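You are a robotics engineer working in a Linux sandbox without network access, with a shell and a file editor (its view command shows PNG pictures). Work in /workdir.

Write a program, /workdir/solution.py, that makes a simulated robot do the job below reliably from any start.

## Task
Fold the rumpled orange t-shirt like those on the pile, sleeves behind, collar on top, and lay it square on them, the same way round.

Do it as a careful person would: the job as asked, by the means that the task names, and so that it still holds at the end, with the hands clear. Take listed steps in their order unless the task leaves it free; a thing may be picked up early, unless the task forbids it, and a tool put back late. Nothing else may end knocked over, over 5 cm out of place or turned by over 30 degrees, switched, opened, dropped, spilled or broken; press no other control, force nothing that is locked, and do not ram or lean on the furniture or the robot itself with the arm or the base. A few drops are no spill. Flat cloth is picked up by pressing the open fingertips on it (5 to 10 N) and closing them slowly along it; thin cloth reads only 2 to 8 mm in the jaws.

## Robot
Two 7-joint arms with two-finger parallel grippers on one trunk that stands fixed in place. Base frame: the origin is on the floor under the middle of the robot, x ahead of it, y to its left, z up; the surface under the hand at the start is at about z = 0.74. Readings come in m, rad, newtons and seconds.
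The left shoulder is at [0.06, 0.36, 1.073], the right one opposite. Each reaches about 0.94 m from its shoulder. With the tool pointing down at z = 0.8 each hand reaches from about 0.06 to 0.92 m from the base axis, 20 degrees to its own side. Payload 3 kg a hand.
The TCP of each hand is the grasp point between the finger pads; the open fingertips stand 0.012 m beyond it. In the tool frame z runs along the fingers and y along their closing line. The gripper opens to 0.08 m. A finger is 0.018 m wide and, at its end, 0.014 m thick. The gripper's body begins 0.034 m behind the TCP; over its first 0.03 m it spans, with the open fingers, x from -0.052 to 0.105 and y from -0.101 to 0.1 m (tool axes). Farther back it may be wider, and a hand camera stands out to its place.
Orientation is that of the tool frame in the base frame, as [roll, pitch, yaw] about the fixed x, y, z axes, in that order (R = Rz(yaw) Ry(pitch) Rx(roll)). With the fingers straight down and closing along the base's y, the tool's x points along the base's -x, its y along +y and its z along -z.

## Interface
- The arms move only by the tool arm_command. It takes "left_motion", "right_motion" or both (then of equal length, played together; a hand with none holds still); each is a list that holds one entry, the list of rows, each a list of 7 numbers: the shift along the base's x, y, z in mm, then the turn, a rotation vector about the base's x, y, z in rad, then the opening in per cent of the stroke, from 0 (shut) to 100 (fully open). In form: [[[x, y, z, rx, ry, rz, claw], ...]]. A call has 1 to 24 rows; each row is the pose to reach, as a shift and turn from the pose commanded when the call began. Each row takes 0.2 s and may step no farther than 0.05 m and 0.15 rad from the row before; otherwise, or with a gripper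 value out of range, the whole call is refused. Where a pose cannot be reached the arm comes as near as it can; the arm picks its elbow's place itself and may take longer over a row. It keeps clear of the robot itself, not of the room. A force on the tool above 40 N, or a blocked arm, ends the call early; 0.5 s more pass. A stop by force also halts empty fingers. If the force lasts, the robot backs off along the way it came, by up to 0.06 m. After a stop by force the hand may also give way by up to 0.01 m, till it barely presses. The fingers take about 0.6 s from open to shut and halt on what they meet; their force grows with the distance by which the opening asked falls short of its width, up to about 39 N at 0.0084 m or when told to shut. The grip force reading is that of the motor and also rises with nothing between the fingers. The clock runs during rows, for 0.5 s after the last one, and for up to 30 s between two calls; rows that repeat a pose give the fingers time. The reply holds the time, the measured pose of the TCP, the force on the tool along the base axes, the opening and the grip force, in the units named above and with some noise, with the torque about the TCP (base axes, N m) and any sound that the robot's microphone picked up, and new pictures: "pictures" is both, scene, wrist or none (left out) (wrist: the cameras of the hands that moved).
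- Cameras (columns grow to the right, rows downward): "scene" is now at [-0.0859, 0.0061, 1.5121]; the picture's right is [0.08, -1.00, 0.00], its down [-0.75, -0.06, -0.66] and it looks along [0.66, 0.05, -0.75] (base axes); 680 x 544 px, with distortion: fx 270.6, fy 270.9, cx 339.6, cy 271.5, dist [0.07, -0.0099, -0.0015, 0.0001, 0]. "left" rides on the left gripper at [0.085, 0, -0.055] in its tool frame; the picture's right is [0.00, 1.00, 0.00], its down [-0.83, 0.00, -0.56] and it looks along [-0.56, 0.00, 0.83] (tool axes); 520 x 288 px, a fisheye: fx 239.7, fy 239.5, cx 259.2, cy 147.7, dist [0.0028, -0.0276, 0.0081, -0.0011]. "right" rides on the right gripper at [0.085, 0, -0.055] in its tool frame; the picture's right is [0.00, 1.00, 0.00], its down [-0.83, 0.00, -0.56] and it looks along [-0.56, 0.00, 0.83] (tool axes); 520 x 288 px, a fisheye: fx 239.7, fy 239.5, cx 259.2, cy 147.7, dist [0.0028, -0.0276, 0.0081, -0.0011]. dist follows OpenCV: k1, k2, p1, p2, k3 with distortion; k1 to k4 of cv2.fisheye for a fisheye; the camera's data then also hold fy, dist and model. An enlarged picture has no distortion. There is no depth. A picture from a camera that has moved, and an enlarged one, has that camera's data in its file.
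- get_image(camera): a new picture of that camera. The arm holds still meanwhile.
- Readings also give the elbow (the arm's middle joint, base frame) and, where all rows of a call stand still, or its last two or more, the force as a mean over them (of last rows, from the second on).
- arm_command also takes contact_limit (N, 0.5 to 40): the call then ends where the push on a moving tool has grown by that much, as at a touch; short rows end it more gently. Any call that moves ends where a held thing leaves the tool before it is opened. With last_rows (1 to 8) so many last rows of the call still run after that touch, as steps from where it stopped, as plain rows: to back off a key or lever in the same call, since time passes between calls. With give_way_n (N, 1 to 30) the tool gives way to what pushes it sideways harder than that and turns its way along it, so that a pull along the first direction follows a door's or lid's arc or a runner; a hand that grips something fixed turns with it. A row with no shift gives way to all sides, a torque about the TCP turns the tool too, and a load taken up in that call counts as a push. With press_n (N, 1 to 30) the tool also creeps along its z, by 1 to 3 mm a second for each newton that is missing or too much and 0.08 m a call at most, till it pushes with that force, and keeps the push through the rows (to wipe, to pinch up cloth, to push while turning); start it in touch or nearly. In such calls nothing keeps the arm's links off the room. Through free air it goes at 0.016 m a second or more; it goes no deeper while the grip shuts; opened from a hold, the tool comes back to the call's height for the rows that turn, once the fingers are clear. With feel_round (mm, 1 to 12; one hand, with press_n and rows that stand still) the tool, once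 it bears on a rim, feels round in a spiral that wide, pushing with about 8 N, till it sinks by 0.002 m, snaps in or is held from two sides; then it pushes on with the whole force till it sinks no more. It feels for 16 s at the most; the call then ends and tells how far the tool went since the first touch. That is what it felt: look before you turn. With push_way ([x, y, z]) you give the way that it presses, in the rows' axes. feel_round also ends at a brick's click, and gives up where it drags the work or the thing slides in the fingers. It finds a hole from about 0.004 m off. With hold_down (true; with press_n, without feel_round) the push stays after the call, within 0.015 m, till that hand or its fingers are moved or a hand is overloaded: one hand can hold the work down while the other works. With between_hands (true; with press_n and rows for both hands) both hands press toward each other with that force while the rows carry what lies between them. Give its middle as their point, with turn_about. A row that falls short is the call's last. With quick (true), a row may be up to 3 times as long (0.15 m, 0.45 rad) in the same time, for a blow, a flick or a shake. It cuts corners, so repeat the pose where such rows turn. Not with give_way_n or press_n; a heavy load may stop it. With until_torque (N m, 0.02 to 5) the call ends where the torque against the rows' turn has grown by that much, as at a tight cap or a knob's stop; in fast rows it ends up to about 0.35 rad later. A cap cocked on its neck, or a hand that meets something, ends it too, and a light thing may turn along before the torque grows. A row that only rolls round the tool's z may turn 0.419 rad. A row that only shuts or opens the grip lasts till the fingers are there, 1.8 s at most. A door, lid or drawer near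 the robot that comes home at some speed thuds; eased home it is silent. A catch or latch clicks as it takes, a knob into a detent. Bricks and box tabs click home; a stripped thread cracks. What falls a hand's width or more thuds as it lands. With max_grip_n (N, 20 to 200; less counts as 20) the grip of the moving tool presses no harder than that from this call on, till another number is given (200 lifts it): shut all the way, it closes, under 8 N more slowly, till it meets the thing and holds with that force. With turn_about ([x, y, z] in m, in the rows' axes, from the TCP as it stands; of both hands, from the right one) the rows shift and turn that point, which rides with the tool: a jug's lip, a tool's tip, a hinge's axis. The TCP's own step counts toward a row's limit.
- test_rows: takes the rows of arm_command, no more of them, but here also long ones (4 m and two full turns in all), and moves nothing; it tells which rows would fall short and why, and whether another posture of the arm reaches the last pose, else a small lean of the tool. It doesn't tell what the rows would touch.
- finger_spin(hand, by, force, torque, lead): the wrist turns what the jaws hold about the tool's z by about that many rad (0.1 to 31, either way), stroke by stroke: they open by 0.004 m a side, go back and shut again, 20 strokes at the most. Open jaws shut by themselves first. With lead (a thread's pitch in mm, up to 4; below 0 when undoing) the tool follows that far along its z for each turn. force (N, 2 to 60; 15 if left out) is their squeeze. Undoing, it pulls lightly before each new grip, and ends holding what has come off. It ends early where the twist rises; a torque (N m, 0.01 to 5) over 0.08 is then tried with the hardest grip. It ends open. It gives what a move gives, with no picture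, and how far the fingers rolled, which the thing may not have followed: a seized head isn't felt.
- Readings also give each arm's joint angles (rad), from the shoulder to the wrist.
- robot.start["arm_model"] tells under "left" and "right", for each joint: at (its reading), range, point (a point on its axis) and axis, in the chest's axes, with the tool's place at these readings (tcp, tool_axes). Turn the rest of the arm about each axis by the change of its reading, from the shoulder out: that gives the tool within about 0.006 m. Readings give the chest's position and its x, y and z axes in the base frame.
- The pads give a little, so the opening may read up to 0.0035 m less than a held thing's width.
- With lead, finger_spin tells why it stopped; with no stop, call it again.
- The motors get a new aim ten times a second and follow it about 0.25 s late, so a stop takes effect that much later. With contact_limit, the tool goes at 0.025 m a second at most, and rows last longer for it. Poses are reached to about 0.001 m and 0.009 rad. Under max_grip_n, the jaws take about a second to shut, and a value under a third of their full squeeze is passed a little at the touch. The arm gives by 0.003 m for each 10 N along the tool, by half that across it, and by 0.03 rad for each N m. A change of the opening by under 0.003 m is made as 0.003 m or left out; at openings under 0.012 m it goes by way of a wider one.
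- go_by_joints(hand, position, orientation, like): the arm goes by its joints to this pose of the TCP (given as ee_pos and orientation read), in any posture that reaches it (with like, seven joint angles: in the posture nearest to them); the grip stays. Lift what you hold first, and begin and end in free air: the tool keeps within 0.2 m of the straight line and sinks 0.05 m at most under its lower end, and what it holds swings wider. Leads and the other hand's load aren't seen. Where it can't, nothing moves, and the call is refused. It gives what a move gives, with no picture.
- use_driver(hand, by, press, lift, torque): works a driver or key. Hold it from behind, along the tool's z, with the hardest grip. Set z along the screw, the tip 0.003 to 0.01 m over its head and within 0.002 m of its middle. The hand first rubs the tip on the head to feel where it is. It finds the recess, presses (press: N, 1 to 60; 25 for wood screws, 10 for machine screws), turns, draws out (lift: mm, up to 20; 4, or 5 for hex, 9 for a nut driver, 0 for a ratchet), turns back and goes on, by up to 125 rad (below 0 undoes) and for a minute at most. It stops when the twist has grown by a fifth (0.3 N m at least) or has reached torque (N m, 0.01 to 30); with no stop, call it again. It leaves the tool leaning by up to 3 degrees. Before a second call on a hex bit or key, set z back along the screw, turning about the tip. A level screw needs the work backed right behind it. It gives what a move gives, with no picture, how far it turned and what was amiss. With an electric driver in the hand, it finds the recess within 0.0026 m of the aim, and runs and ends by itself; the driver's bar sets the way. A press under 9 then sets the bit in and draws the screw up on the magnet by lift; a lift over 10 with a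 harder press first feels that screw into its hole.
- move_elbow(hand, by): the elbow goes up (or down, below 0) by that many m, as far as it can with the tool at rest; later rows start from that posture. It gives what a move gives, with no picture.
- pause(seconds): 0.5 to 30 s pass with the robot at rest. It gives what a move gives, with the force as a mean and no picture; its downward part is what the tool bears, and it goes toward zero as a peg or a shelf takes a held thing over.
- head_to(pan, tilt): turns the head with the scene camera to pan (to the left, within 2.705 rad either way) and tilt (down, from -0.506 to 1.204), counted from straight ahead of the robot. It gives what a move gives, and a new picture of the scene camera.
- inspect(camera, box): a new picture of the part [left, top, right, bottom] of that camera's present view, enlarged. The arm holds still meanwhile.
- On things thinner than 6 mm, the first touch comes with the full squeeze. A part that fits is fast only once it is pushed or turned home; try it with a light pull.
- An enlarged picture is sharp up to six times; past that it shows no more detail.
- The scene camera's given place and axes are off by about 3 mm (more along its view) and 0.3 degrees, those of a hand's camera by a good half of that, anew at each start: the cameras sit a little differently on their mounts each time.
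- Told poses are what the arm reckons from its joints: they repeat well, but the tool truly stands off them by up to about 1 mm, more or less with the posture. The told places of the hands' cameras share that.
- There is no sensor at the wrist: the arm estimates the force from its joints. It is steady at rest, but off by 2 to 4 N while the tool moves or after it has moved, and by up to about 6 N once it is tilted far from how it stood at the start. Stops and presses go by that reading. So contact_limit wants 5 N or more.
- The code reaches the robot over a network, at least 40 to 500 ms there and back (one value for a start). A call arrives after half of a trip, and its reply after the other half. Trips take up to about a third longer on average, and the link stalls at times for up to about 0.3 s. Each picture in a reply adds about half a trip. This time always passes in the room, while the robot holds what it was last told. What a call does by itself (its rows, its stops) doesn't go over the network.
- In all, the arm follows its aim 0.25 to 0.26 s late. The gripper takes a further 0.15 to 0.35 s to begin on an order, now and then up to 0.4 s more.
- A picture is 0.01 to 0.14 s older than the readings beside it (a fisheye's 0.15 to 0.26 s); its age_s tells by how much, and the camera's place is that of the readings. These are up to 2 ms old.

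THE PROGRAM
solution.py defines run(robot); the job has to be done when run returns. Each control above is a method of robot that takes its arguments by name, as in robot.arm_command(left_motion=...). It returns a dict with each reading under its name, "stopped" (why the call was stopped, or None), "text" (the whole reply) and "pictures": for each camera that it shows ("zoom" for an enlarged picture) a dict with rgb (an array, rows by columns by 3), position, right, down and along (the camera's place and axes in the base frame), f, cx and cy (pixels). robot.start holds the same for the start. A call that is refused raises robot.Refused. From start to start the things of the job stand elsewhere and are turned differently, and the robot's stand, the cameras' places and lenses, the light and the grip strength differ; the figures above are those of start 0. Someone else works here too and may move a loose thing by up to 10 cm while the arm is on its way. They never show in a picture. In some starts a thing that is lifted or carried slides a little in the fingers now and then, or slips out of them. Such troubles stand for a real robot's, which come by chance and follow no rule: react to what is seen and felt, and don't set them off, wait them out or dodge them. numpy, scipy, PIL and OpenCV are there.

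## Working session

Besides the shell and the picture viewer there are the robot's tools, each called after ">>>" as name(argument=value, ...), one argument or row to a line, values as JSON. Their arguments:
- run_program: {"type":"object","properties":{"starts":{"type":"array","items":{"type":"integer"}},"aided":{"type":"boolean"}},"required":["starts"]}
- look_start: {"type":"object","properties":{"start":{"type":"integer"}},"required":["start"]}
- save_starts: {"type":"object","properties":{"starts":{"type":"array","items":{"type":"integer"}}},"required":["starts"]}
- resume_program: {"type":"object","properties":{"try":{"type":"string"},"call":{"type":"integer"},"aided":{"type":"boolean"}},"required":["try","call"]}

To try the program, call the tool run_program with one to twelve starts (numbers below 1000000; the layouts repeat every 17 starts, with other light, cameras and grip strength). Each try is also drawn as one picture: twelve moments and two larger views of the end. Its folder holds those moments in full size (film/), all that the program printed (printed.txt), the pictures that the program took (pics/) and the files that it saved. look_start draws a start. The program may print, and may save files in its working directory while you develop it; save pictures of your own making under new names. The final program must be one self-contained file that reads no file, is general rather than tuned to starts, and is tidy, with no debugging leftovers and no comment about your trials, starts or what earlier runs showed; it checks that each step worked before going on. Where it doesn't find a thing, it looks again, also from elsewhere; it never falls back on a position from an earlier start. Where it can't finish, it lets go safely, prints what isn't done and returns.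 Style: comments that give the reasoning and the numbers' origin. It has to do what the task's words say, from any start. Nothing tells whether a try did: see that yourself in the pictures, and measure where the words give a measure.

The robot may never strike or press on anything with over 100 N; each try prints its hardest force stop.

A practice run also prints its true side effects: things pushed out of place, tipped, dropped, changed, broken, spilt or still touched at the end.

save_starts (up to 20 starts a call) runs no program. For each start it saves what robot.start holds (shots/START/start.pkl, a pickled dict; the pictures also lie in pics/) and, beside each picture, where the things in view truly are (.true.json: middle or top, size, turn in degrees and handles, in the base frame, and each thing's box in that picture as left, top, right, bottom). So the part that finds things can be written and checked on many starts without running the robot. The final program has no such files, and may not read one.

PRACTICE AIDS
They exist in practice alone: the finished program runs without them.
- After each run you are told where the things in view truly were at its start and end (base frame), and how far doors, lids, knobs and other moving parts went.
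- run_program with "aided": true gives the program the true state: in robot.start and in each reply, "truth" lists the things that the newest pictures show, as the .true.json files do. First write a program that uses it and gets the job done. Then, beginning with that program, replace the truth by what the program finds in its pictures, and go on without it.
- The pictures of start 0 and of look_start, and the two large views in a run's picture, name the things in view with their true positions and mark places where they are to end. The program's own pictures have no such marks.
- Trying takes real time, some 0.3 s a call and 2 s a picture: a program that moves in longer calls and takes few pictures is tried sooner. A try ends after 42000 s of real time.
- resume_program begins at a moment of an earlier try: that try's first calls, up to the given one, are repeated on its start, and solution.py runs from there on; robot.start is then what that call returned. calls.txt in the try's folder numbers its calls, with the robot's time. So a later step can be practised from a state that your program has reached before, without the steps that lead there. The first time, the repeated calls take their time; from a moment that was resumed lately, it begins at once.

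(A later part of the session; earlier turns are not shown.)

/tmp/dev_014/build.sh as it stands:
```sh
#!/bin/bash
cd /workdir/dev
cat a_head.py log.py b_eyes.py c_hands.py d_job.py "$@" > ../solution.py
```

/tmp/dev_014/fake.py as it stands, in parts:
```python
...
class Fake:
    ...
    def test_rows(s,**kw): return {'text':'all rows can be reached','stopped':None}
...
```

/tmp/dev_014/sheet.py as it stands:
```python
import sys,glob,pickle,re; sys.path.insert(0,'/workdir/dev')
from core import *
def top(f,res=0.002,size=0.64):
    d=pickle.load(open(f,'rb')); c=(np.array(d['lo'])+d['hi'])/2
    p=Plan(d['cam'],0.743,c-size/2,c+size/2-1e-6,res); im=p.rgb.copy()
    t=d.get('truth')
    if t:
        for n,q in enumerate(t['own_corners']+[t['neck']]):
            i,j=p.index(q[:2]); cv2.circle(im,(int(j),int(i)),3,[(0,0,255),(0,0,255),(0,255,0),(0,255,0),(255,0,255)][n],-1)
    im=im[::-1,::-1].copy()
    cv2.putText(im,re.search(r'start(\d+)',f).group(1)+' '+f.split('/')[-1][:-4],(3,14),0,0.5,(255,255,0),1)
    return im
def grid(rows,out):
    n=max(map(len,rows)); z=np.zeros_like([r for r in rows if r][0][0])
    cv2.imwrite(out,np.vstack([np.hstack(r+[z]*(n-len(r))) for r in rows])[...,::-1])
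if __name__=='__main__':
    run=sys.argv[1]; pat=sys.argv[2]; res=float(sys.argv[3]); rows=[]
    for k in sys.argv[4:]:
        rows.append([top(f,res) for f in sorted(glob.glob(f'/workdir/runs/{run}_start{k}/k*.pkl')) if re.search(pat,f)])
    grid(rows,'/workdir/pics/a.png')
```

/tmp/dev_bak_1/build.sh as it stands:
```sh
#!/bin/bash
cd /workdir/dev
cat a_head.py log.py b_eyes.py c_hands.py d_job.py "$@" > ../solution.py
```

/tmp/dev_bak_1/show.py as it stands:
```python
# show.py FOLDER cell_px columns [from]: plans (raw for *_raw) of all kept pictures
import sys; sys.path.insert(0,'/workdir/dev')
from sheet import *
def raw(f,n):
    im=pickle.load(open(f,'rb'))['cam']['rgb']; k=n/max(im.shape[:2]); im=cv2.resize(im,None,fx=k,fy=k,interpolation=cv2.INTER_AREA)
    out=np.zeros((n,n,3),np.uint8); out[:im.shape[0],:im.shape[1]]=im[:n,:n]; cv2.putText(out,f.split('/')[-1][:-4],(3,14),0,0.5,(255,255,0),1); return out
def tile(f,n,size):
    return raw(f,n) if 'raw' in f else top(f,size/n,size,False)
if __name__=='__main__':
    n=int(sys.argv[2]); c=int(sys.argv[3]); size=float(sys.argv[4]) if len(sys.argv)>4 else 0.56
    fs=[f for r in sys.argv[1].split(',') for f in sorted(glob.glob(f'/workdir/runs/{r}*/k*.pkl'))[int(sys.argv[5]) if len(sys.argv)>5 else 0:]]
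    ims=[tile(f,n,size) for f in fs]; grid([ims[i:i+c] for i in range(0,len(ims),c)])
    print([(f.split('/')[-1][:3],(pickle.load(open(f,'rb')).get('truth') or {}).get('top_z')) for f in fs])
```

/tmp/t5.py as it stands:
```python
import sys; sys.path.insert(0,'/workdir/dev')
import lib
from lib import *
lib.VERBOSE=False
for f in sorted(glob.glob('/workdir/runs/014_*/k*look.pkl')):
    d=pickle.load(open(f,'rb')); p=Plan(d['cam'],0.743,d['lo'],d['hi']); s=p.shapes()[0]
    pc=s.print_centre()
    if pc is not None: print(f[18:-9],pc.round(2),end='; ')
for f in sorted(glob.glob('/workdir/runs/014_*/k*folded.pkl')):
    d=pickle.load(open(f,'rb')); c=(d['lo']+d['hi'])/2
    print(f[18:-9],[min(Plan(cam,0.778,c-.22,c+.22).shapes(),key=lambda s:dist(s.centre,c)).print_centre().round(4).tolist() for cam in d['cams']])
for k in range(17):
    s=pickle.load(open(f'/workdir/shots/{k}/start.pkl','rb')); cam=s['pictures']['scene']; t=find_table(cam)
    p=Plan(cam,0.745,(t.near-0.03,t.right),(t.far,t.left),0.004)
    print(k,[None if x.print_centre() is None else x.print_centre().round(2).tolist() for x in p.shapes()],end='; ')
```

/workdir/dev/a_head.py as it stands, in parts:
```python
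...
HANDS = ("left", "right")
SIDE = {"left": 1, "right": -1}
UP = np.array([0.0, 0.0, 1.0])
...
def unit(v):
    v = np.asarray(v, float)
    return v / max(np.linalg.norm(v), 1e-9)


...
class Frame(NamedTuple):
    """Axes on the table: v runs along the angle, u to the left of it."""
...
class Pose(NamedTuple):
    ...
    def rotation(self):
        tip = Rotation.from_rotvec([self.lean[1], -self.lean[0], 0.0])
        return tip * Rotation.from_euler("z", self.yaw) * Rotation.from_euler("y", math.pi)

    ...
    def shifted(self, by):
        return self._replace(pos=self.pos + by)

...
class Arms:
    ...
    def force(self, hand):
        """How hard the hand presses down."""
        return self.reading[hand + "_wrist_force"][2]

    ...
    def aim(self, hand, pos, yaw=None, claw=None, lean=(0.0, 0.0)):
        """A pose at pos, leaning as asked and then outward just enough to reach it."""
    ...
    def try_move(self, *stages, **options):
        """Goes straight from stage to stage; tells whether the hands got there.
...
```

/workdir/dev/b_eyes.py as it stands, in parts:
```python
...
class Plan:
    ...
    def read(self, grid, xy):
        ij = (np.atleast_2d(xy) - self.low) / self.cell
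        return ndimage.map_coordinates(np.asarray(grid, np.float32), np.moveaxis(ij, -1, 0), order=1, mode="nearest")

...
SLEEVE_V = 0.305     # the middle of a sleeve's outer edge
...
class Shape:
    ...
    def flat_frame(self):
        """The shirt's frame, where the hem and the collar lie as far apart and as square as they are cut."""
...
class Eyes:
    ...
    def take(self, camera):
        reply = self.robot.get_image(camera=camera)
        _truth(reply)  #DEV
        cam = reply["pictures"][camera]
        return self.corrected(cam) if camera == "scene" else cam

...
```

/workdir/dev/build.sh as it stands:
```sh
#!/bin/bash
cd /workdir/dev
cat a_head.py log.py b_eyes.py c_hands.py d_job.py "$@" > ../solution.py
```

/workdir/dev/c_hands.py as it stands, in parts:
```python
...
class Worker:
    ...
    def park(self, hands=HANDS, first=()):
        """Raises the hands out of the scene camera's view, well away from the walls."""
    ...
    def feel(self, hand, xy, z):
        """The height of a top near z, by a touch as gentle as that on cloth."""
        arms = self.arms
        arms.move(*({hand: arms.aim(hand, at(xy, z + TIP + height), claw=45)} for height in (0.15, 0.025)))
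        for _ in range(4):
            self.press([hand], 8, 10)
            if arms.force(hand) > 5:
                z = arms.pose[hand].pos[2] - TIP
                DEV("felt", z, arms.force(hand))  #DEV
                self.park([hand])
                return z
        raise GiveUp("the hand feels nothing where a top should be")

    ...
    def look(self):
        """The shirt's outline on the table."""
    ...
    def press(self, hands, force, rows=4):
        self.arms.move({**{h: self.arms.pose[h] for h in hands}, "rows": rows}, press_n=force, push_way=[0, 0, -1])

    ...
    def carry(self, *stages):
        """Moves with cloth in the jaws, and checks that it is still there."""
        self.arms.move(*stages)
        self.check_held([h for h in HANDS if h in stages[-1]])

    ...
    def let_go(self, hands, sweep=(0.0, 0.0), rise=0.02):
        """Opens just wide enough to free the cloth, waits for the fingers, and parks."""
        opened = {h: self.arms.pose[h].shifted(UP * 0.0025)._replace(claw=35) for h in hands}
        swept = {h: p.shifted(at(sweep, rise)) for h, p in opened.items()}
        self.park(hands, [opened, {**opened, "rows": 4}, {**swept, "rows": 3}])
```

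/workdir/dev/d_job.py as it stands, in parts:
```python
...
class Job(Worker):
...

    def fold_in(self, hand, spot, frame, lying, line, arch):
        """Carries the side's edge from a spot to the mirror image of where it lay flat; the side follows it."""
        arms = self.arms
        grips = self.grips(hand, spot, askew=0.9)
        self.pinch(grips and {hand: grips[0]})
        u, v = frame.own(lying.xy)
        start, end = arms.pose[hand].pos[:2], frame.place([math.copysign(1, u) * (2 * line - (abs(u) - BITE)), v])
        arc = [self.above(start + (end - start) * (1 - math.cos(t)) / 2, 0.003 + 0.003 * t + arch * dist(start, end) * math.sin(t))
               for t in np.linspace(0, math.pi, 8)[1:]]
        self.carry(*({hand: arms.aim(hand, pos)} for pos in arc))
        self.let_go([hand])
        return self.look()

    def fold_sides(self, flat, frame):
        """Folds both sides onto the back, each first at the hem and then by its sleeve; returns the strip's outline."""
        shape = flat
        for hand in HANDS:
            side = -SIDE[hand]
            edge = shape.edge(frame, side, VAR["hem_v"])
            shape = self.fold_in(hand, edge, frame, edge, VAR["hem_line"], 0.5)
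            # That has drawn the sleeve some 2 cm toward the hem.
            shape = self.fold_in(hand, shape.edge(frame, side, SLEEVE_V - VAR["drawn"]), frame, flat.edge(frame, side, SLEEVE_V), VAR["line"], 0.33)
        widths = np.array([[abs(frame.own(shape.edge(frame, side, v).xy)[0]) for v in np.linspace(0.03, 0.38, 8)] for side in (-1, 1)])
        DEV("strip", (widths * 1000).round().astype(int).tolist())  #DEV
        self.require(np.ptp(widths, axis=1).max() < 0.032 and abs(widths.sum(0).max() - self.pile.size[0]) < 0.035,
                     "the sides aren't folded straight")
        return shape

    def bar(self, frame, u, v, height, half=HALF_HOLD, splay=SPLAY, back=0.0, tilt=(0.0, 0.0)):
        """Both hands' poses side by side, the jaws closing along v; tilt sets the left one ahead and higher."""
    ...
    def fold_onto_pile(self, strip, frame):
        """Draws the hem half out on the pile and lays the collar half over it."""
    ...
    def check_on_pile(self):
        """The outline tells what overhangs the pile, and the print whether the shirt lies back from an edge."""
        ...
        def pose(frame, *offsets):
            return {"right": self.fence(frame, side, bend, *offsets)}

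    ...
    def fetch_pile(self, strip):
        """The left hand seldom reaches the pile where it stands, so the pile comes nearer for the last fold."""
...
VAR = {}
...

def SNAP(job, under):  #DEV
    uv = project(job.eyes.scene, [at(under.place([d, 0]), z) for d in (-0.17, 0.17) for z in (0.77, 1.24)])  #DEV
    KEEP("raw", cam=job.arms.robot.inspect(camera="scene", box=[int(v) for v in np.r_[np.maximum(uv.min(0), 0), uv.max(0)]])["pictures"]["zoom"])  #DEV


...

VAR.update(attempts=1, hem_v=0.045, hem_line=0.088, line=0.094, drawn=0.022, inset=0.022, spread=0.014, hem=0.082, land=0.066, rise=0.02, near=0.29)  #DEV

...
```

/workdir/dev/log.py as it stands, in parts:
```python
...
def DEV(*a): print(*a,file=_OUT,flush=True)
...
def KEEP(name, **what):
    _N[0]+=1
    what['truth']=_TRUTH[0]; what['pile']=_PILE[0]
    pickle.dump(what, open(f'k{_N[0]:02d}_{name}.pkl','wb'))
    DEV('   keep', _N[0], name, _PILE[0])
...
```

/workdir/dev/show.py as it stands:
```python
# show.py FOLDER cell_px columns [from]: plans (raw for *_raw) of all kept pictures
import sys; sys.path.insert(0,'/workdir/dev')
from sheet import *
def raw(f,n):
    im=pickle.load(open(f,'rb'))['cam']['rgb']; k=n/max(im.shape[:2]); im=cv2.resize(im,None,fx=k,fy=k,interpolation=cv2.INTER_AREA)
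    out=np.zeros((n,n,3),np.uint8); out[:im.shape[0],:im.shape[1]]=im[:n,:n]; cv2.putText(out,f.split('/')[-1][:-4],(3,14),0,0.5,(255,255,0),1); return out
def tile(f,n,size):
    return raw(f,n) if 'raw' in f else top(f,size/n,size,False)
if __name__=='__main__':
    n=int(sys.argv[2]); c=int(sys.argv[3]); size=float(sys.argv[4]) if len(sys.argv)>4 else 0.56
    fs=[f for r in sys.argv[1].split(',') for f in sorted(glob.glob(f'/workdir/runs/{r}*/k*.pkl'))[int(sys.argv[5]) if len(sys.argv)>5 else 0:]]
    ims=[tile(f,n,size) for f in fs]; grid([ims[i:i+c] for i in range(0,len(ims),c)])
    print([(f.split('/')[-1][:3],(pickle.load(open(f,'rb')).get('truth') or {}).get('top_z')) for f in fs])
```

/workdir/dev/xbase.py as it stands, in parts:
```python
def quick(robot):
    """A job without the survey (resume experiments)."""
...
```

```bash
cd /workdir; cat dev/pk.py; cat dev/xbase.py; cat dev/x5.py; grep -n "" runs/030_start41/calls.txt | sed -n 28,62p
```

```text
# pk.py RUN px starts...: for each packet: top view, hanging, laid (top), end (raw)
import sys; sys.path.insert(0,'/workdir/dev')
from show import *
run=sys.argv[1]; n=int(sys.argv[2]); rows=[]; Z=np.zeros((n,n,3),np.uint8)
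for k in sys.argv[3:]:
    fs=sorted(glob.glob(f'/workdir/runs/{run}_start{k}/k*.pkl')); nm=[f.split('/')[-1][4:-4] for f in fs]
    for i,f in enumerate(fs):
        if nm[i]=='folded' and i>2 and 'hem' in nm[i-2:i]:
            j=next((j for j in range(i,len(fs)) if nm[j] in('look','tip')),len(fs))
            hang=[q for q in range(i,j) if nm[q]=='raw']; end=[q for q in range(i,j) if nm[q]=='endraw']
            laid=[q for q in range(hang[0],j) if nm[q]=='folded'] if hang else []
            rows.append([top(f,0.3/n,0.3,False),raw(fs[hang[0]],n) if hang else Z]+([top(fs[laid[0]],0.3/n,0.3,False) if laid else Z,raw(fs[end[0]],n) if end else Z] if os.environ.get('ALL') else []))
per=int(os.environ.get('PER',2 if os.environ.get('ALL') else 3))
grid([sum(rows[i:i+per],[]) for i in range(0,len(rows),per)])


def quick(robot):
    """A job without the survey (resume experiments)."""
    job = Job(robot)
    job.top = 0.7403
    job.park()
    job.eyes.take("scene")
    xy, yaw, _ = _PILE[0][0]; DEV(_PILE[0])
    f = Frame(np.array(xy), math.radians(yaw + 90))
    job.pile = Folded(f, np.array([0.177, 0.213]), 0.778, f.place([0, -0.058]), None)
    job.site = choose_site(job.table, job.pile)
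    return job


def snap(job, name, lo=(0.25, -0.35), hi=(0.85, 0.35), z=0.9):
    cam = job.eyes.enlarged(z, np.array(lo), np.array(hi)).cam
    KEEP(name, cam=cam, lo=np.array(lo), hi=np.array(hi))


def finish(job, name="end"):
    c = job.pile.frame.origin
    job.park()
    KEEP("raw", cam=job.eyes.enlarged(0.79, c - 0.15, c + 0.15).cam)
    cam = job.look_down("right", c, 0.8)[0]
    KEEP("folded", cam=cam, lo=c - 0.2, hi=c + 0.2)
    job.park()


def strip_frame(strip):
    f, size = strip.box()
    if way(f.angle)[0] > 0:
        f = f._replace(angle=f.angle + math.pi)
    return Frame(f.place([0, -size[1] / 2]), f.angle)


def lower_end(job, bar):
    """bar: frame through the hands"""
    shape = job.look()
    eye = np.asarray(shape.plan.cam["position"])
    e, r = bar.own(eye[:2]), bar.own(shape.rim)
    k = e[1] / (e[1] - r[:, 1])
    u, z = e[0] + k * (r[:, 0] - e[0]), eye[2] + k * (shape.plan.z - eye[2]) - job.top
    low = z < z.min() + 0.08
    mid = (u[low].min() + u[low].max()) / 2
    DEV("lower end u", round(mid, 3), "width", round(np.ptp(u[low]), 3), "z", [round(float(np.median(z[low & (abs(u - mid - d) < 0.015)])), 3) for d in (0.05, 0, -0.05)])
    return mid


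def rel(job, name):
    t = _TRUTH[0]; xy, yaw, _ = _PILE[0][0]; f = Frame(np.array(xy), math.radians(yaw + 90))
    DEV("REL", name, [(*f.own(np.array(q[:2])).round(3).tolist(), round(q[2] - 0.782, 3)) for q in t["own_corners"] + [t["neck"]]], "top", t["top_z"], _PILE[0])




def run(robot):
    job = quick(robot)
    strip = job.look()
    frame = strip_frame(strip)
    arms = job.arms
    job.slide_pile(job.pile.frame.slid(0.21, 0.15))
    job.eyes.take("scene")
    xy, yaw, _ = _PILE[0][0]
    job.pile = pile = job.pile.moved(Frame(np.array(xy), math.radians(yaw + 90)))._replace(top=0.782)
    axis = Frame(frame.place([0, LENGTH]), frame.angle + math.pi)
    uv = axis.own(strip.rim)
    corners = uv[uv[:, 1] < 0.06, 0]
    middle, half = (corners.min() + corners.max()) / 2, max(0.074, np.ptp(corners) / 2 - 0.018)
    vs = [uv[abs(uv[:, 0] - u) < 0.005, 1].min() for u in (middle + half, middle - half)]
    DEV("edge v", vs, middle, half)
    spots = [Spot(axis.place([u, np.mean(vs)]), way(axis.angle), False) for u in (middle + half, middle - half)]
    job.pinch(job.grip_pair(spots, askew=0.3), 0.007)
    here = Frame((arms.pose["left"].pos + arms.pose["right"].pos)[:2] / 2, axis.angle)
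    yaw = {h: arms.pose[h].yaw - axis.angle for h in HANDS}
    target = Frame(pile.frame.origin, axis.angle + wrap(pile.frame.angle - axis.angle))
    rise = pile.top - job.top
    hang = 0.392
    S = dict(spread=0.0, splay=0.0, tilt=0.0)

    def line(f, u, v, height, back=0.0, over=0.0):
        return {h: arms.aim(h, job.above(f.place([u + SIDE[h] * (half + S["spread"] / 2), v + SIDE[h] * S["tilt"] / 2 * math.sin(over)]), height + SIDE[h] * S["tilt"] / 2 * math.cos(over)), yaw[h] + f.angle,
                            lean=way(yaw[h] + f.angle) * S["splay"] - way(f.angle) * back) for h in HANDS}
    up = line(here, 0, 0.25, hang + rise + 0.0)
    job.carry(line(here, 0, 0.03, 0.1), line(here, 0, 0.13, 0.28), up, {**up, "rows": 3})
    c = here.place([0, 0.25])
    for s in (dict(), dict(spread=0.008), dict(spread=0.016), dict(spread=0.024), dict(spread=0.016, splay=0.25), dict(spread=0.016, splay=0.0, tilt=0.008)):
        S.update(s)
        up = line(here, 0, 0.25, hang + rise + 0.0)
        job.carry(up, {**up, "rows": 3})
        DEV("STATE", S)
        uv = project(job.eyes.scene, [at(c + [0, d], z) for d in (-0.15, 0.15) for z in (0.76, 1.22)])
        KEEP("raw", cam=robot.inspect(camera="scene", box=[int(v) for v in np.r_[uv.min(0), uv.max(0)]])["pictures"]["zoom"])
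    S.update(spread=0.016, tilt=0.0)
    up = line(here, 0, 0.25, hang + rise + 0.03)
    job.carry(up, {**up, "rows": 3})
    du = -lower_end(job, Frame(here.place([0, 0.25]), here.angle))
    S.update(tilt=du * 0.4)
    over_pile = line(target, 0, 0.085, hang + rise + 0.025)
    job.carry(over_pile, {**over_pile, "rows": 3})
    rel(job, "hang")
    job.carry(*({**line(target, 0, v, rise + h), "step": 0.03} for v, h in [(0.075, 0.39), (-0.045, 0.33), (-0.09, 0.30), (-0.12, 0.22)]))
    rel(job, "drawn")
    land = 0.085
    radius = (NECK_BASE[1] - 0.01) / 2 - BITE
    arc = [line(target, 0, land - radius + radius * math.sin(t), rise + 0.022 + 0.15 * math.cos(t), 0.25 * math.sin(t), t) for t in np.linspace(0, math.pi / 2, 5)]
    job.carry(*arc)
    rel(job, "landed")
    job.let_go(HANDS, sweep=way(target.angle) * 0.03)
    rel(job, "end")
    finish(job)
28:28 53.4 s arm_command
29:29 54.9 s arm_command
30:30 56.4 s arm_command
31:31 58.8 s arm_command
32:32 60.1 s arm_command
33:33 62.4 s arm_command
34:34 65.7 s arm_command
35:35 70.0 s arm_command
36:36 74.9 s arm_command
37:37 75.1 s get_image
38:38 75.5 s inspect
39:39 79.4 s arm_command
40:40 81.0 s arm_command
41:41 83.4 s arm_command
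42:42 84.8 s arm_command
43:43 90.5 s arm_command
44:44 92.8 s arm_command
45:45 98.3 s arm_command
46:46 98.6 s get_image
47:47 98.9 s inspect
48:48 102.6 s arm_command
49:49 104.1 s arm_command
50:50 106.4 s arm_command
51:51 108.5 s arm_command
52:52 113.3 s arm_command
53:53 113.6 s get_image
54:54 113.9 s inspect
55:55 117.0 s arm_command
56:56 118.5 s arm_command
57:57 120.8 s arm_command
58:58 122.9 s arm_command
59:59 127.8 s arm_command
60:60 128.0 s get_image
61:61 128.3 s inspect
62:62 132.0 s arm_command
```

```bash
cd /workdir; mkdir -p dev/old/v30; cp dev/[a-d]_*.py dev/old/v30/; python3 - <<'E'
import re
p='dev/d_job.py'; s=open(p).read()
s=s.replace('''    def fold_in(self, hand, spot, frame, lying, line, arch):''','''    def fold_in(self, hand, spot, frame, lying, line, arch, sweep=0.0):''')
s=s.replace('''        self.carry(*({hand: arms.aim(hand, pos)} for pos in arc))
        self.let_go([hand])
        return self.look()''','''        self.carry(*({hand: arms.aim(hand, pos)} for pos in arc))
        self.let_go([hand], sweep=unit(end - start) * sweep, rise=0.004 if sweep else 0.02)
        return self.look()''')
s=s.replace('''            side = -SIDE[hand]
            edge = shape.edge(frame, side, VAR["hem_v"])''','''            side = -SIDE[hand]
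            if VAR["stub"]:
                edge = shape.edge(frame, side, SLEEVE_V)
                flat = shape = self.fold_in(hand, edge, frame, edge, VAR["stub"], 0.5, VAR["stub_sweep"])
            edge = shape.edge(frame, side, VAR["hem_v"])''')
s=s.replace('''VAR["line"], 0.33)''','''VAR["line"], 0.33, VAR["flap_sweep"])''')
s=s.replace('VAR.update(attempts=1,','VAR.update(stub=0, stub_sweep=0.02, flap_sweep=0.0, attempts=1,')
s=s.replace('''def SNAP(job, under):  #DEV
''','''def SNAP(job, under):  #DEV
    if VAR.get("wrist"):  #DEV
        for h in HANDS: KEEP("wraw", cam=job.eyes.take(h))  #DEV
''')
open(p,'w').write(s)
p='dev/c_hands.py'; s=open(p).read()
s=s.replace('''        for _ in range(4):
            self.press([hand], 8, 10)
            if arms.force(hand) > 5:''','''        for _ in range(4):
            # A hard top needs a slower approach than a press makes through free air.
            arms.try_move({hand: arms.pose[hand].shifted(-UP * 0.036), "step": 0.0015}, contact_limit=5)
            self.press([hand], 8)
            if arms.force(hand) > 5:''')
open(p,'w').write(s)
E
cat > dev/x6.py <<'E'


def run(robot):
    VAR.update(stub=0.148, flap_sweep=0.015, wrist=1, spread=0.018, hem=0.09, land=0.074, hem_line=0.09, line=0.094)
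    job = quick(robot)
    job.attempts = 0
    shape = job.look()
    frame = shape.flat_frame()
    strip = job.fold_sides(shape, frame)
    job.fetch_pile(strip)
    job.fold_onto_pile(strip, frame)
    job.check_on_pile()
E
dev/build.sh xbase.py x6.py; grep -n "FLAT" -B6 runs/030_start50/full.txt | cut -c1-100; sed -n 44,50p runs/030_start50/calls.txt
```

```text
85-[1388s t=95.5] 4 rows   | l [0.7332, 0.1676, 0.7643] err=1 yaw=-0.76 lean=0.00 F=[-0.3, 0.0, -1.5
86-      T [[0.734, 0.167, 0.75], [0.732, -0.11, 0.76], [0.458, -0.13, 0.745], [0.428, 0.175, 0.741]
87-[1430s t=100.6] 19 rows   | l [0.5502, 0.3261, 1.1007] err=0 yaw=-0.50 lean=0.00 F=[0.1, 0.7, -1.
88-      T [[0.743, 0.169, 0.748], [0.744, -0.12, 0.75], [0.458, -0.13, 0.745], [0.428, 0.175, 0.741
89-   keep 6 look [([0.411, -0.428], -121.0, 0), ([0.409, -0.42], -124.0, 0)]
90-   flat 1.6 1.2 [-0.012  0.444  0.034]
91:FLAT 100.6
44 101.0 s get_image
45 101.4 s inspect
46 105.0 s arm_command
47 106.7 s arm_command
48 109.1 s arm_command
49 111.3 s arm_command
50 115.9 s arm_command
```

>>> resume_program(
  try="030_start41",
  call=47,
  aided=true,
)

```text
start 41: the program ran to its end; ended at 264 s after 87 calls; force stops 0; side effects: club pile was pushed out of place; picture: runs/031_start41/film.png
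truly, at the start (base frame, m): orange t-shirt middle [0.58, 0.14, 0.768], its own corners (two of the hem, then the upper outer ends) [[0.579, 0.075, 0.742], [0.656, 0.124, 0.742], [0.675, 0.16, 0.741], [0.512, 0.077, 0.741]], the middle of its top edge [0.576, 0.242, 0.742], 21% lying open; folded orange t-shirt middle [0.615, -0.278, 0.771], turned -123.0 degrees; folded orange t-shirt middle [0.614, -0.27, 0.75], turned -126.0 degrees
truly, at the end (base frame, m): orange t-shirt middle [0.659, -0.173, 0.794], its own corners (two of the hem, then the upper outer ends) [[0.74, -0.119, 0.793], [0.732, -0.188, 0.792], [0.715, -0.245, 0.794], [0.71, -0.114, 0.79]], the middle of its top edge [0.767, -0.191, 0.784], 30% lying open; folded orange t-shirt middle [0.648, -0.171, 0.771], turned -89.0 degrees; folded orange t-shirt middle [0.646, -0.17, 0.75], turned -91.0 degrees
```

```bash
cd /workdir; grep -E "^(HOLD|MISHAP|FLAT|strip|FAULT|RESTART|folded|loading|NOT DONE|lift|lower end|REL|laid|felt|site|   elbow|   !!|   thick)" runs/031_start41/full.txt | cut -c1-220; python3 dev/show.py 031 360 5 0.56
```

```text
site 0.351 0.1 -0.1 0.05
   thickness {'left': 4.6} {'left': 0.06}
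   thickness {'left': 2.8} {'left': 0.06}
   thickness {'left': 4.9} {'left': 0.06}
   thickness {'right': 2.4} {'right': 0.08}
   thickness {'right': 2.3} {'right': 0.08}
   thickness {'right': 3.6} {'right': 0.08}
strip [[99, 103, 104, 105, 106, 105, 111, 116], [85, 85, 87, 89, 87, 90, 95, 97]]
FAULT the sides aren't folded straight
folded [ 0.614 -0.278] -32.9 [0.18  0.215] top 0.774 print [ 0.001 -0.056] fill 0.968 juts [0.002 0.001 0.008 0.001] [([0.615, -0.278], -123.0, 0), ([0.614, -0.27], -126.0, 0)]
loading 0.12 4.5 0.121 far 0.815
folded [ 0.647 -0.171] 1.1 [0.179 0.215] top 0.774 print [ 0.001 -0.056] fill 0.958 juts [0.003 0.001 0.007 0.002] [([0.648, -0.171], -89.0, 0), ([0.646, -0.17], -91.0, 0)]
   !! stopped in row 15 (right hand): the force on the tool changed by as much as was asked; the commanded pose now lies on the row's line, as far along as the tool got | stopped in row 15 (right hand): the force on the 
   !! stopped in row 3 (right hand): the force on the tool changed by as much as was asked; the commanded pose now lies on the row's line, as far along as the tool got | stopped in row 3 (right hand): the force on the to
felt 0.7762 6.5
   elbow right [0.752, -0.26, -0.742, 2.21, -0.188, 1.131, -0.389]
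   elbow now [0.752, -0.26, -0.742, 2.21, -0.188, 1.131, -0.389] None t: 224.0
   thickness {'left': 4.1, 'right': 3.7} {'left': 0.1, 'right': 0.08}
lift 0.085 -0.066 -0.001 [0.0023, 0.0026]
lower end -0.005 width 0.159 z 0.065
lower end -0.003 width 0.158 z 0.071
REL hang [(0.021, 0.119, 0.034), (-0.002, 0.106, 0.039), (-0.084, 0.121, 0.344), (0.089, 0.127, 0.342), (-0.004, 0.046, 0.405)] top 1.208 [([0.648, -0.171], -89.0, 0)]
REL drawn [(0.055, 0.094, 0.018), (-0.018, 0.084, 0.013), (-0.085, -0.076, 0.147), (0.072, -0.068, 0.133), (-0.005, -0.15, 0.224)] top 1.024 [([0.648, -0.171], -89.0, 0), ([0.646, -0.17], -91.0, 0)]
REL landed [(0.051, 0.092, 0.015), (-0.017, 0.084, 0.01), (-0.074, 0.066, 0.006), (0.056, 0.063, 0.006), (-0.008, 0.034, 0.033)] top 0.826 [([0.648, -0.171], -89.0, 0), ([0.646, -0.17], -91.0, 0)]
REL end [(0.05, 0.093, 0.011), (-0.018, 0.084, 0.01), (-0.075, 0.066, 0.012), (0.056, 0.063, 0.008), (-0.022, 0.119, 0.002)] top 0.817 [([0.648, -0.171], -89.0, 0), ([0.646, -0.17], -91.0, 0)]
folded [ 0.656 -0.176] -2.8 [0.215 0.215] top 0.802 print [-0.007 -0.036] fill 0.925 juts [0.007 0.013 0.005 0.003] [([0.648, -0.171], -89.0, 0), ([0.646, -0.17], -91.0, 0)]
laid low [-0.119 -0.097] high [0.097 0.12 ] off [-0.011  0.029] top 0.028
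FAULT the shirt doesn't lie square on the pile
[('k01', 0.779), ('k02', 0.779), ('k03', 0.778), ('k04', 0.778), ('k05', 0.775), ('k06', 0.774), ('k07', 0.792), ('k08', 0.792), ('k09', 0.792), ('k10', 1.208), ('k11', 1.211), ('k12', 1.211), ('k13', 1.211), ('k14', 1.211), ('k15', 0.817), ('k16', 0.817)]
```

View /workdir/pics/a.png

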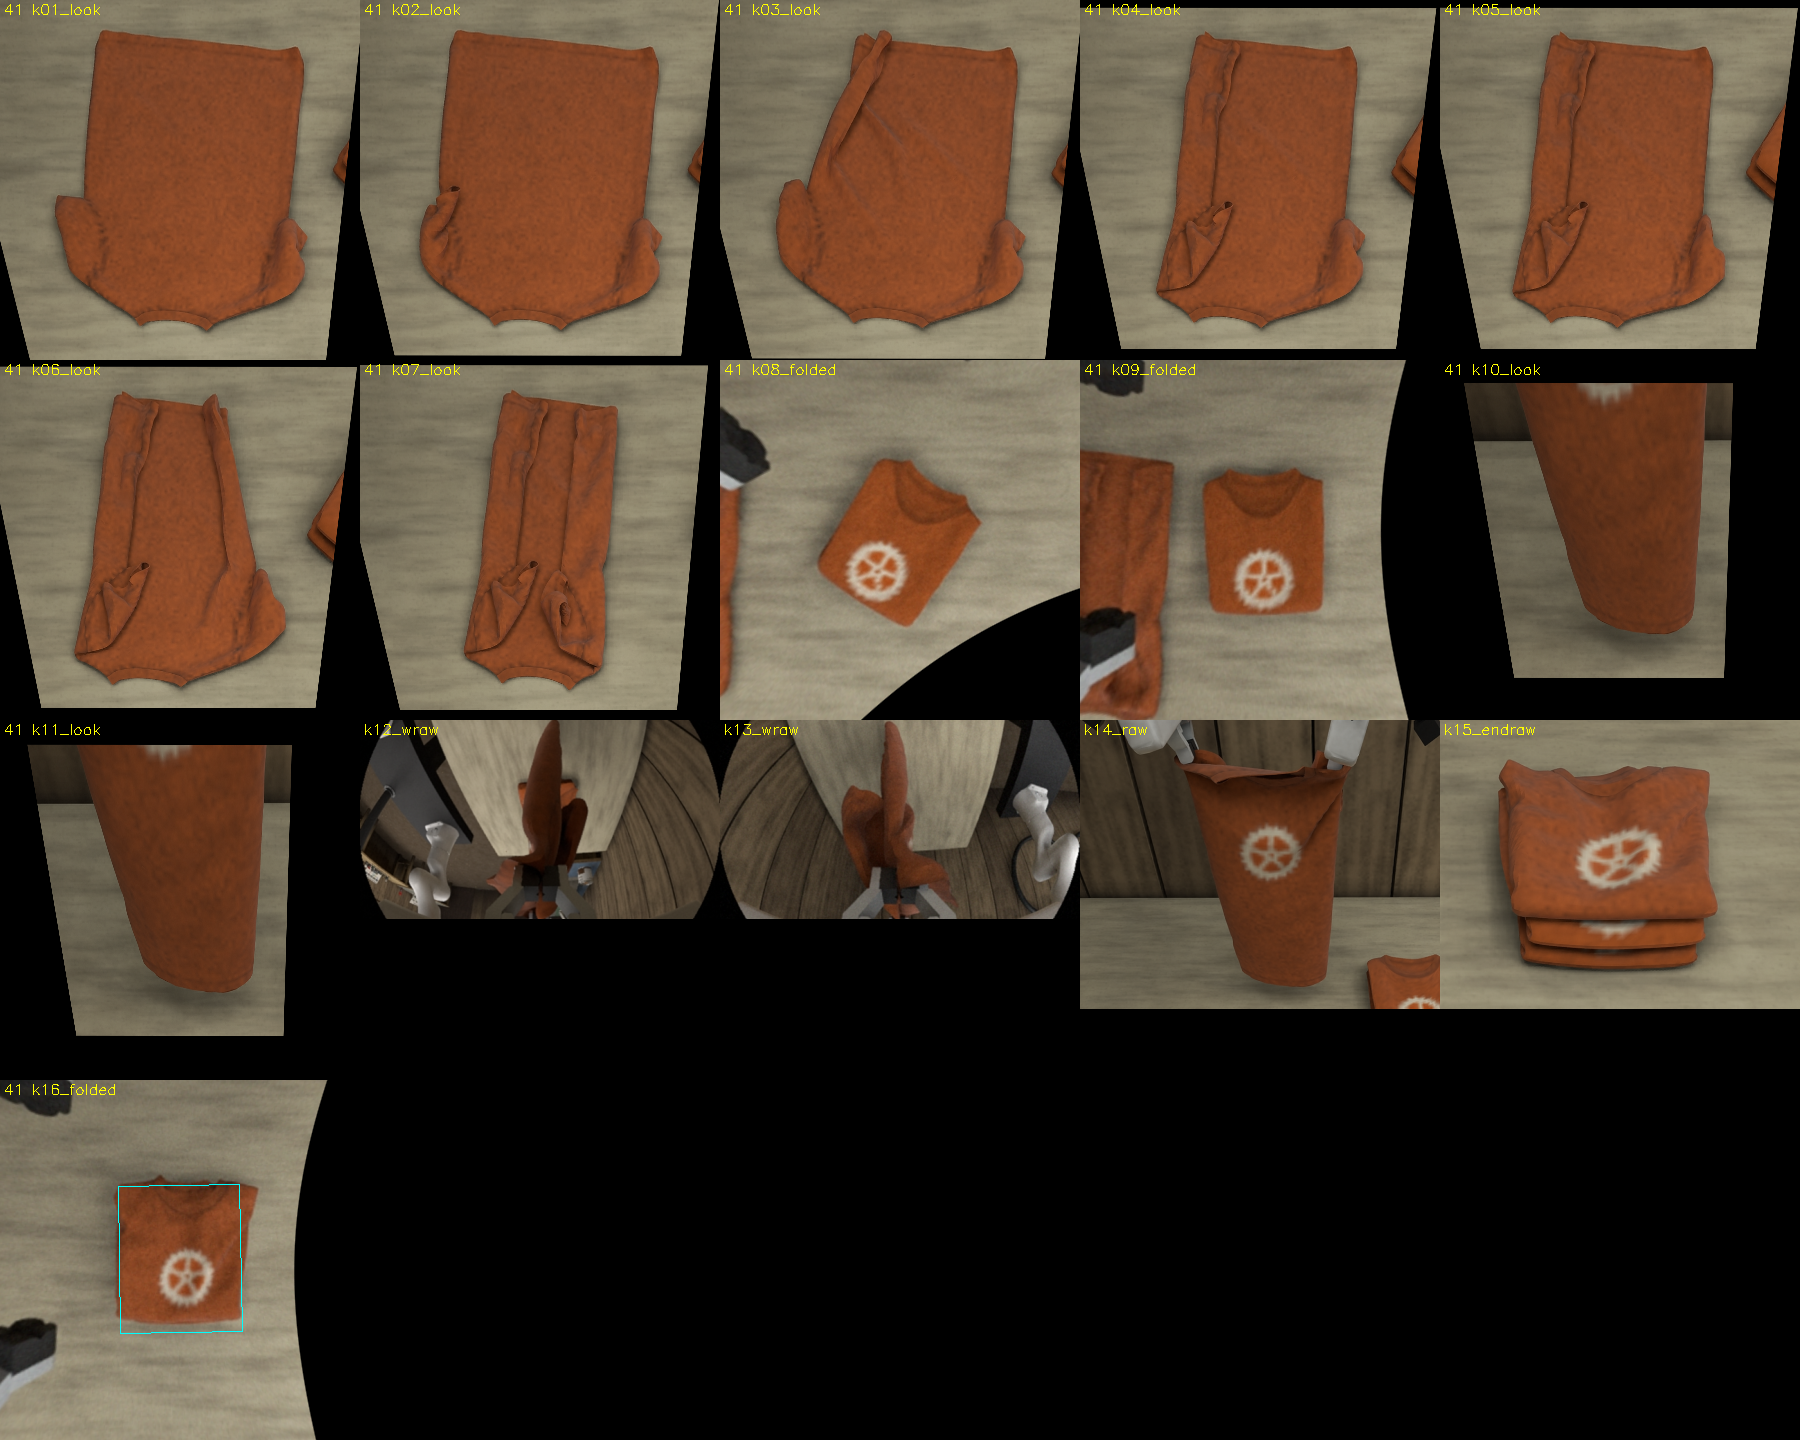

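```bash
cd /workdir; for f in runs/02[2-4]_*/full.txt runs/030_*/full.txt; do s=$(echo $f | sed 's/.*start\([0-9]*\).*/\1/'); echo "$(echo $f | cut -d/ -f2) L$((s%17)) $(grep -m1 '^FLAT' $f) $(sed '/^FLAT/q' $f | grep -c '^HOLD')"; done; cat dev/p6.py dev/t5.py; cat dev/fake2.py
```

```text
022_start6 L6  0
023_start1 L1  0
024_start17 L0 FLAT 88.6 3
024_start18 L1 FLAT 100.6 4
024_start19 L2 FLAT 101.5 3
024_start20 L3 FLAT 89.1 3
024_start21 L4 FLAT 115.0 3
024_start22 L5 FLAT 110.6 3
024_start24 L7 FLAT 93.0 3
024_start26 L9 FLAT 83.1 3
024_start27 L10 FLAT 115.0 4
024_start28 L11 FLAT 97.3 3
024_start30 L13  9
024_start33 L16 FLAT 109.1 3
030_start34 L0 FLAT 240.8 7
030_start35 L1 FLAT 89.7 3
030_start36 L2 FLAT 94.7 3
030_start37 L3 FLAT 277.6 11
030_start38 L4  0
030_start40 L6 FLAT 404.7 15
030_start41 L7 FLAT 98.3 3
030_start42 L8 FLAT 100.6 3
030_start46 L12 FLAT 94.8 3
030_start48 L14 FLAT 136.6 4
030_start49 L15 FLAT 100.7 3
030_start50 L16 FLAT 100.6 3


def run(robot):
    job = Job(robot); arms = job.arms; job.rise = 0.04
    job.park()

    def test(stages):
        rows = {h + "_motion": [[[*map(float, (st[h].pos - arms.pose[h].pos) * 1000), *map(float, (st[h].rotation() * arms.pose[h].rotation().inv()).as_rotvec()), 50] for st in stages]] for h in HANDS}
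        return robot.test_rows(**rows)["text"]
    for k, (sx, sy, sa, x, y, a) in PLANS.items():
        site = Frame(np.array([sx, sy]), sa); under = Frame(site.place([0, 0.275]), sa)
        for d in ((0, 0, 0), (-0.02, 0, 0), (0.02, 0, 0), (0, -0.02, 0), (0, 0.02, 0), (0, 0, 0.1), (0, 0, -0.1)):
            pile = Frame(np.array([x + d[0], y + d[1]]), a + d[2]); half = 0.081; hang = 0.04 + HANG + 0.025
            st = [job.bar(under, 0, -0.244, 0.13, 0.074, 0), job.bar(under, 0, -0.235, 0.003, 0.074, 0), job.bar(under, 0, -0.2, 0.1, 0.074, 0), job.bar(under, 0, -0.11, 0.27, 0.074, SPLAY * 0.7),
                  job.bar(under, 0, 0, hang, half), job.bar(pile, 0, 0.085, hang, half)]
            st += [job.bar(pile, 0, v, 0.04 + h, half, back=b) for v, h, b in ((0.075, HANG, 0.0), (-0.058, 0.33, 0.2), (-0.105, 0.3, 0.25), (-0.118, 0.22, 0.25))]
            st += [job.bar(pile, 0, 0.066 - 0.171 * (1 - math.sin(t)), 0.062 + 0.15 * math.cos(t), half, back=0.25) for t in np.linspace(0, math.pi / 2, 5)]
            st += [{h: p.shifted(at(way(pile.angle) * 0.03, 0.02)) for h, p in st[-1].items()}]
            DEV(k, d, [round(float(np.linalg.norm(st[i]["left"].lean)), 2) for i in (5, 14)], test(st).replace("\n", " / ")[:400])
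import sys; sys.path.insert(0,'/workdir/dev')
from lib import *
import lib,types,pickle
lib.VERBOSE=False
P={0:(.529,-.428,32),1:(.411,-.374,33),2:(.582,-.482,-30),3:(.452,-.391,-14),4:(.706,-.412,16),5:(.585,-.509,-23),6:(.465,-.196,-9),7:(.615,-.278,-33),8:(.568,-.41,-5),9:(.461,-.435,-9),10:(.588,-.36,-23),11:(.639,-.433,6),12:(.525,-.298,-3),13:(.496,-.285,12),14:(.458,-.356,-25),15:(.497,-.406,-19),16:(.411,-.428,-31)}
out={}
for k,(x,y,a) in P.items():
    j=Job.__new__(Job); j.top=.74; j.table=Table(NEAR[k],NEAR[k]+.7,-.7,.7)
    f=Frame(np.array([x,y]),math.radians(a)); j.pile=Folded(f,np.array([.177,.213]),.775,f.place([0,-.056]),None)
    site=choose_site(j.table,j.pile)
    c=site.place(np.array([(.095,0),(.095,.44),(-.095,.44),(-.095,0),(.095,0)]))
    st=types.SimpleNamespace(rim=sampled(c))
    g=j.loading_place(st); j.pile=j.pile.moved(g)
    spots=[Spot(site.place([u,.015]),way(site.angle),False) for u in (.074,-.074)]
    gp=j.grip_pair(spots,askew=0)
    out[k]=[*site.origin.round(3).tolist(),round(site.angle,2),*g.origin.round(3).tolist(),round(float(g.angle),2)]
    print(k,'site',site.origin.round(2),round(site.angle,1),'slide',round(dist(g.origin,f.origin),2),'turn',round(g.angle-f.angle,2),'to',g.origin.round(2),round(g.angle,2),'far',stretch('left',g.place([.074,.085])).round(3),'near',stretch('right',g.place([-.074,-.12])).round(3),'gap',j.pile.beyond(st.rim).min().round(3),gp and {h:(round(float(np.linalg.norm(q.pose.lean)),2),round(float(q.pose.yaw-site.angle),2)) for h,q in gp.items()})
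open('/workdir/dev/v.py','w').write('PLANS=%r\n'%out)
"""Kinematic stand-in with a drawn shirt that goes through the stages."""
import sys,pickle,json,runpy,os
sys.path.insert(0,'/workdir/dev')
from fake import Fake,Refused,R
exec(open('/workdir/dev/a_head.py').read()+open('/workdir/dev/b_eyes.py').read())
NEAR={0:.285,1:.19,2:.28,3:.235,4:.44,5:.24,6:.24,7:.285,8:.24,9:.29,10:.29,11:.39,12:.29,13:.24,14:.24,15:.24,16:.19}
FULL=mirrored([(0,0),HEM_CORNER,(0.161,0.25),(0.2,0.249),SLEEVE_TIP,(0.144,0.392),(0.125,0.399),(0.08,0.414),NECK_BASE,(0.049,0.433),(0.034,0.425),(0.018,0.421),(0,0.42)])
RECT=lambda w,l:mirrored([(w/2,l/2),(w/2,-l/2)])
DISC=lambda r:way(np.arange(0,6.28,0.3)).T*r
class F2(Fake):
    def __init__(s,k):
        super().__init__(k); s.table=find_table(s.start['pictures']['scene']); T=s.start['truth']
        p=[t for t in T if 'yaw' in t][0]; s.pile=Frame(np.array(p['centre'][:2]),math.radians(p['yaw']+90))
        c=np.array([t for t in T if 'neck' in t][0]['centre'][:2]); s.cloth=[(c+DISC(0.1),0.743,None)]; s.stage='heap'; s.shut={h:False for h in HANDS}; s.minfar=9
    def draw(s,cam):
        im=np.full(cam['rgb'].shape,60,np.uint8); t=s.table
        def poly(p,z,col):
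            p=sampled(np.vstack([p,p[:1]]),0.004); cv2.fillPoly(im,[np.round(project(cam,np.c_[p,np.full(len(p),z)])*16).astype(np.int32)],col,cv2.LINE_AA,4)
        if cam.get('model')=='fisheye': im[:]=(170,160,140)
        else: poly(np.array([[t.near,t.right],[t.far,t.right],[t.far,t.left],[t.near,t.left]]),0.74,(170,160,140))
        O=(160,72,35)
        for z in(0.742,0.76,0.782): poly(s.pile.place(RECT(0.189,0.229)),z,O)
        poly(s.pile.place(DISC(0.044)+[0,-0.059]),0.782,(220,210,200))
        for p,z,pr in s.cloth:
            poly(p,z,O)
            if pr is not None: poly(pr+DISC(0.044),z,(220,210,200))
        return {**cam,'rgb':im}
    def cam(s,name):
        c=dict(s.start['pictures'][name])
        if name!='scene':
            r=R.from_euler('xyz',s.r[name+'_orientation'])
            c.update(position=s.r[name+'_ee_pos']+r.apply([0.085,0,-0.055]),right=r.apply([0,1,0]),down=r.apply(unit([-0.83,0,-0.56])),along=r.apply(unit([-0.56,0,0.83])))
        return c
    def get_image(s,camera): return {'pictures':{camera:s.draw(s.cam(camera))},'stopped':None}
    def head_to(s,pan,tilt): return {**s.r,'pictures':{'scene':s.draw(s.cam('scene'))}}
    def inspect(s,camera,box):
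        assert box[2]>box[0] and box[3]>box[1]
        c=s.cam(camera); k=min(680/(box[2]-box[0]+8),545/(box[3]-box[1]+8)); c.pop('dist'); c.pop('model')
        c.update(f=c['f']*k,fy=c['f']*k,cx=(c['cx']-box[0]+4)*k,cy=(c['cy']-box[1]+4)*k)
        return {'pictures':{'zoom':s.draw(c)},'stopped':None}
    def move_elbow(s,**k): return s.r
    def go_by_joints(s,**k): return s.r
    def arm_command(s,**kw):
        before={h:np.array(s.r[h+'_ee_pos'][:2]) for h in HANDS}
        p0=np.array(s.r['right_ee_pos']); r0=R.from_euler('xyz',s.r['right_orientation'])
        r=super().arm_command(**kw); rel=[]
        for h in HANDS:
            if h+'_motion' in kw:
                now=kw[h+'_motion'][0][-1][6]<1
                if s.shut[h] and not now: rel.append(h)
                s.shut[h]=now
        L,Rr=before['left'],before['right']; mid=(L+Rr)/2; a=heading(L-Rr)-math.pi/2
        if s.stage=='side2' and all(s.shut.values()) and r['left_ee_pos'][2]>1.1:
            L2,R2=np.array(r['left_ee_pos'][:2]),np.array(r['right_ee_pos'][:2])
            s.cloth=[(Frame((L2+R2)/2,heading(L2-R2)-math.pi/2).place(RECT(0.18,0.24)+[-0.01,0.18]),0.748,None)]; s.stage='packet'
        if 'right_motion' in kw and s.stage in('side2','placed'):
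            rows=np.array(kw['right_motion'][0]); P3=p0+rows[:,:3]/1000; low=np.where((P3[:,2]<0.765)&(rows[:,6]>99))[0]
            if len(low)>6:
                ro=R.from_rotvec(rows[low[-1],3:6])*r0; ang=heading(ro.apply([0,1,0])[:2])-math.pi
                side=np.sign(ro.apply([0,0,1])[:2]@normal(way(ang))); old=s.pile
                s.pile=Frame(P3[low[-1],:2]+side*normal(way(ang))*0.131,wrap(ang)); print('  slid',s.pile)
                if s.stage=='placed': s.cloth=[(s.pile.place(old.own(p)),z,s.pile.place(old.own(pr))) for p,z,pr in s.cloth]
        if not rel:
            s.came=np.array(r['left_ee_pos'][:2])-L; return r
        nxt={'heap':'rope','rope':'diag','diag':'nohem','nohem':'flat','flat':'hem1','hem1':'side1','side1':'hem2','hem2':'side2','side2':'packet','packet':'placed','placed':'placed'}[s.stage]; s.stage=nxt; print('  stage',nxt,r['t'])
        P=FULL.copy(); z=0.743; pr=None
        if nxt=='rope': P=Frame(before[rel[0]],heading(s.came)).place(DISC(1)*[0.07,0.25]-[0,0.23])
        if nxt=='diag': P[:,1]=np.maximum(P[:,1],0.2); P=Frame(mid,a+0.5).place(P-[0.06,0.2])
        if nxt=='nohem': P[:,1]=np.minimum(P[:,1],0.37); P=Frame(mid,a+math.pi).place(P-[0,0.367])
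        if nxt=='flat': s.fr=Frame(mid+way(a)*0.024,a+math.pi)
        if nxt in('flat','hem1'): P=s.fr.place(P)
        if nxt in('side1','hem2'): P[:,0]=np.maximum(P[:,0],-0.092); P=s.fr.place(P)
        if nxt=='side2': P[:,0]=np.clip(P[:,0],-0.092,0.092); P=s.fr.place(P)
        if nxt=='packet': f=Frame(mid-way(a)*0.07,a); P=f.place(RECT(0.18,0.22)); z=0.76; pr=f.place([0,-0.055])
        if nxt=='placed': f=s.pile; P=f.place(RECT(0.19,0.22)); z=0.8; pr=f.place([0,-0.055])
        s.cloth=[(P,z,pr)]; return r
if __name__=='__main__':
    os.makedirs('/tmp/fk',exist_ok=True); os.chdir('/tmp/fk')
    for k in [int(a) for a in sys.argv[1:] if a.isdigit()]:
        print('=====',k); runpy.run_path('/workdir/solution.py')['run'](F2(k)); os.system(f'cp full.txt full{k}.txt')
```

```bash
cd /workdir; cat > dev/p7.py <<'E'


def run(robot):
    job = Job(robot); arms = job.arms; job.rise = 0.04
    job.park()

    def test(stages):
        rows = {h + "_motion": [[[*map(float, (st[h].pos - arms.pose[h].pos) * 1000), *map(float, (st[h].rotation() * arms.pose[h].rotation().inv()).as_rotvec()), 45] for st in stages]] for h in HANDS}
        return robot.test_rows(**rows)["text"]
    for name, f, v, h, back in (("pinch", Frame(np.array([0.345, 0.07]), 0.0), 0.03, 0.003, 0), ("hang", Frame(np.array([0.345, 0.07]), 0.0), 0.27, 0.45, 0), ("land", Frame(np.array([0.5, -0.29]), 0.2), 0.07, 0.06, 0.25), ("land", Frame(np.array([0.5, -0.29]), 0.2), 0.07, 0.06, 0.55)):
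        for splay in (0, 0.1, 0.2, 0.3, 0.45):
            out = []
            for half in (0.045, 0.05, 0.055, 0.06, 0.065, 0.07):
                t = test([job.bar(f, 0, v, h + 0.1, 0.1, splay), job.bar(f, 0, v, h, 0.1, splay, back), job.bar(f, 0, v, h, half, splay, back)])
                out.append((half, t.replace("\n", " / ")[:110]))
            DEV(name, back, splay, *out, sep="\n   ")
E
dev/build.sh p7.py
```

```text
(no output)
```

>>> run_program(
  starts=[1],
  aided=true,
)

```text
start 1: the program crashed; ended at 4 s after 8 calls; force stops 0; side effects: none; picture: runs/032_start1/film.png
truly, at the start (base frame, m): orange t-shirt middle [0.414, 0.098, 0.768], its own corners (two of the hem, then the upper outer ends) [[0.387, 0.038, 0.742], [0.478, 0.054, 0.742], [0.509, 0.081, 0.741], [0.326, 0.065, 0.741]], the middle of its top edge [0.447, 0.194, 0.742], 21% lying open; folded orange t-shirt middle [0.411, -0.374, 0.771], turned -57.0 degrees; folded orange t-shirt middle [0.406, -0.375, 0.75], turned -59.0 degrees
truly, at the end (base frame, m): orange t-shirt middle [0.414, 0.098, 0.768], its own corners (two of the hem, then the upper outer ends) [[0.387, 0.038, 0.742], [0.478, 0.054, 0.742], [0.509, 0.081, 0.741], [0.326, 0.065, 0.741]], the middle of its top edge [0.447, 0.194, 0.742], 21% lying open; folded orange t-shirt middle [0.411, -0.374, 0.771], turned -57.0 degrees; folded orange t-shirt middle [0.406, -0.375, 0.75], turned -59.0 degrees
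Traceback (most recent call last):
  File "solution.py", line 1364, in run
    DEV(name, back, splay, *out, sep="\n   ")
    ~~~^^^^^^^^^^^^^^^^^^^^^^^^^^^^^^^^^^^^^^
TypeError: DEV() got an unexpected keyword argument 'sep'
```

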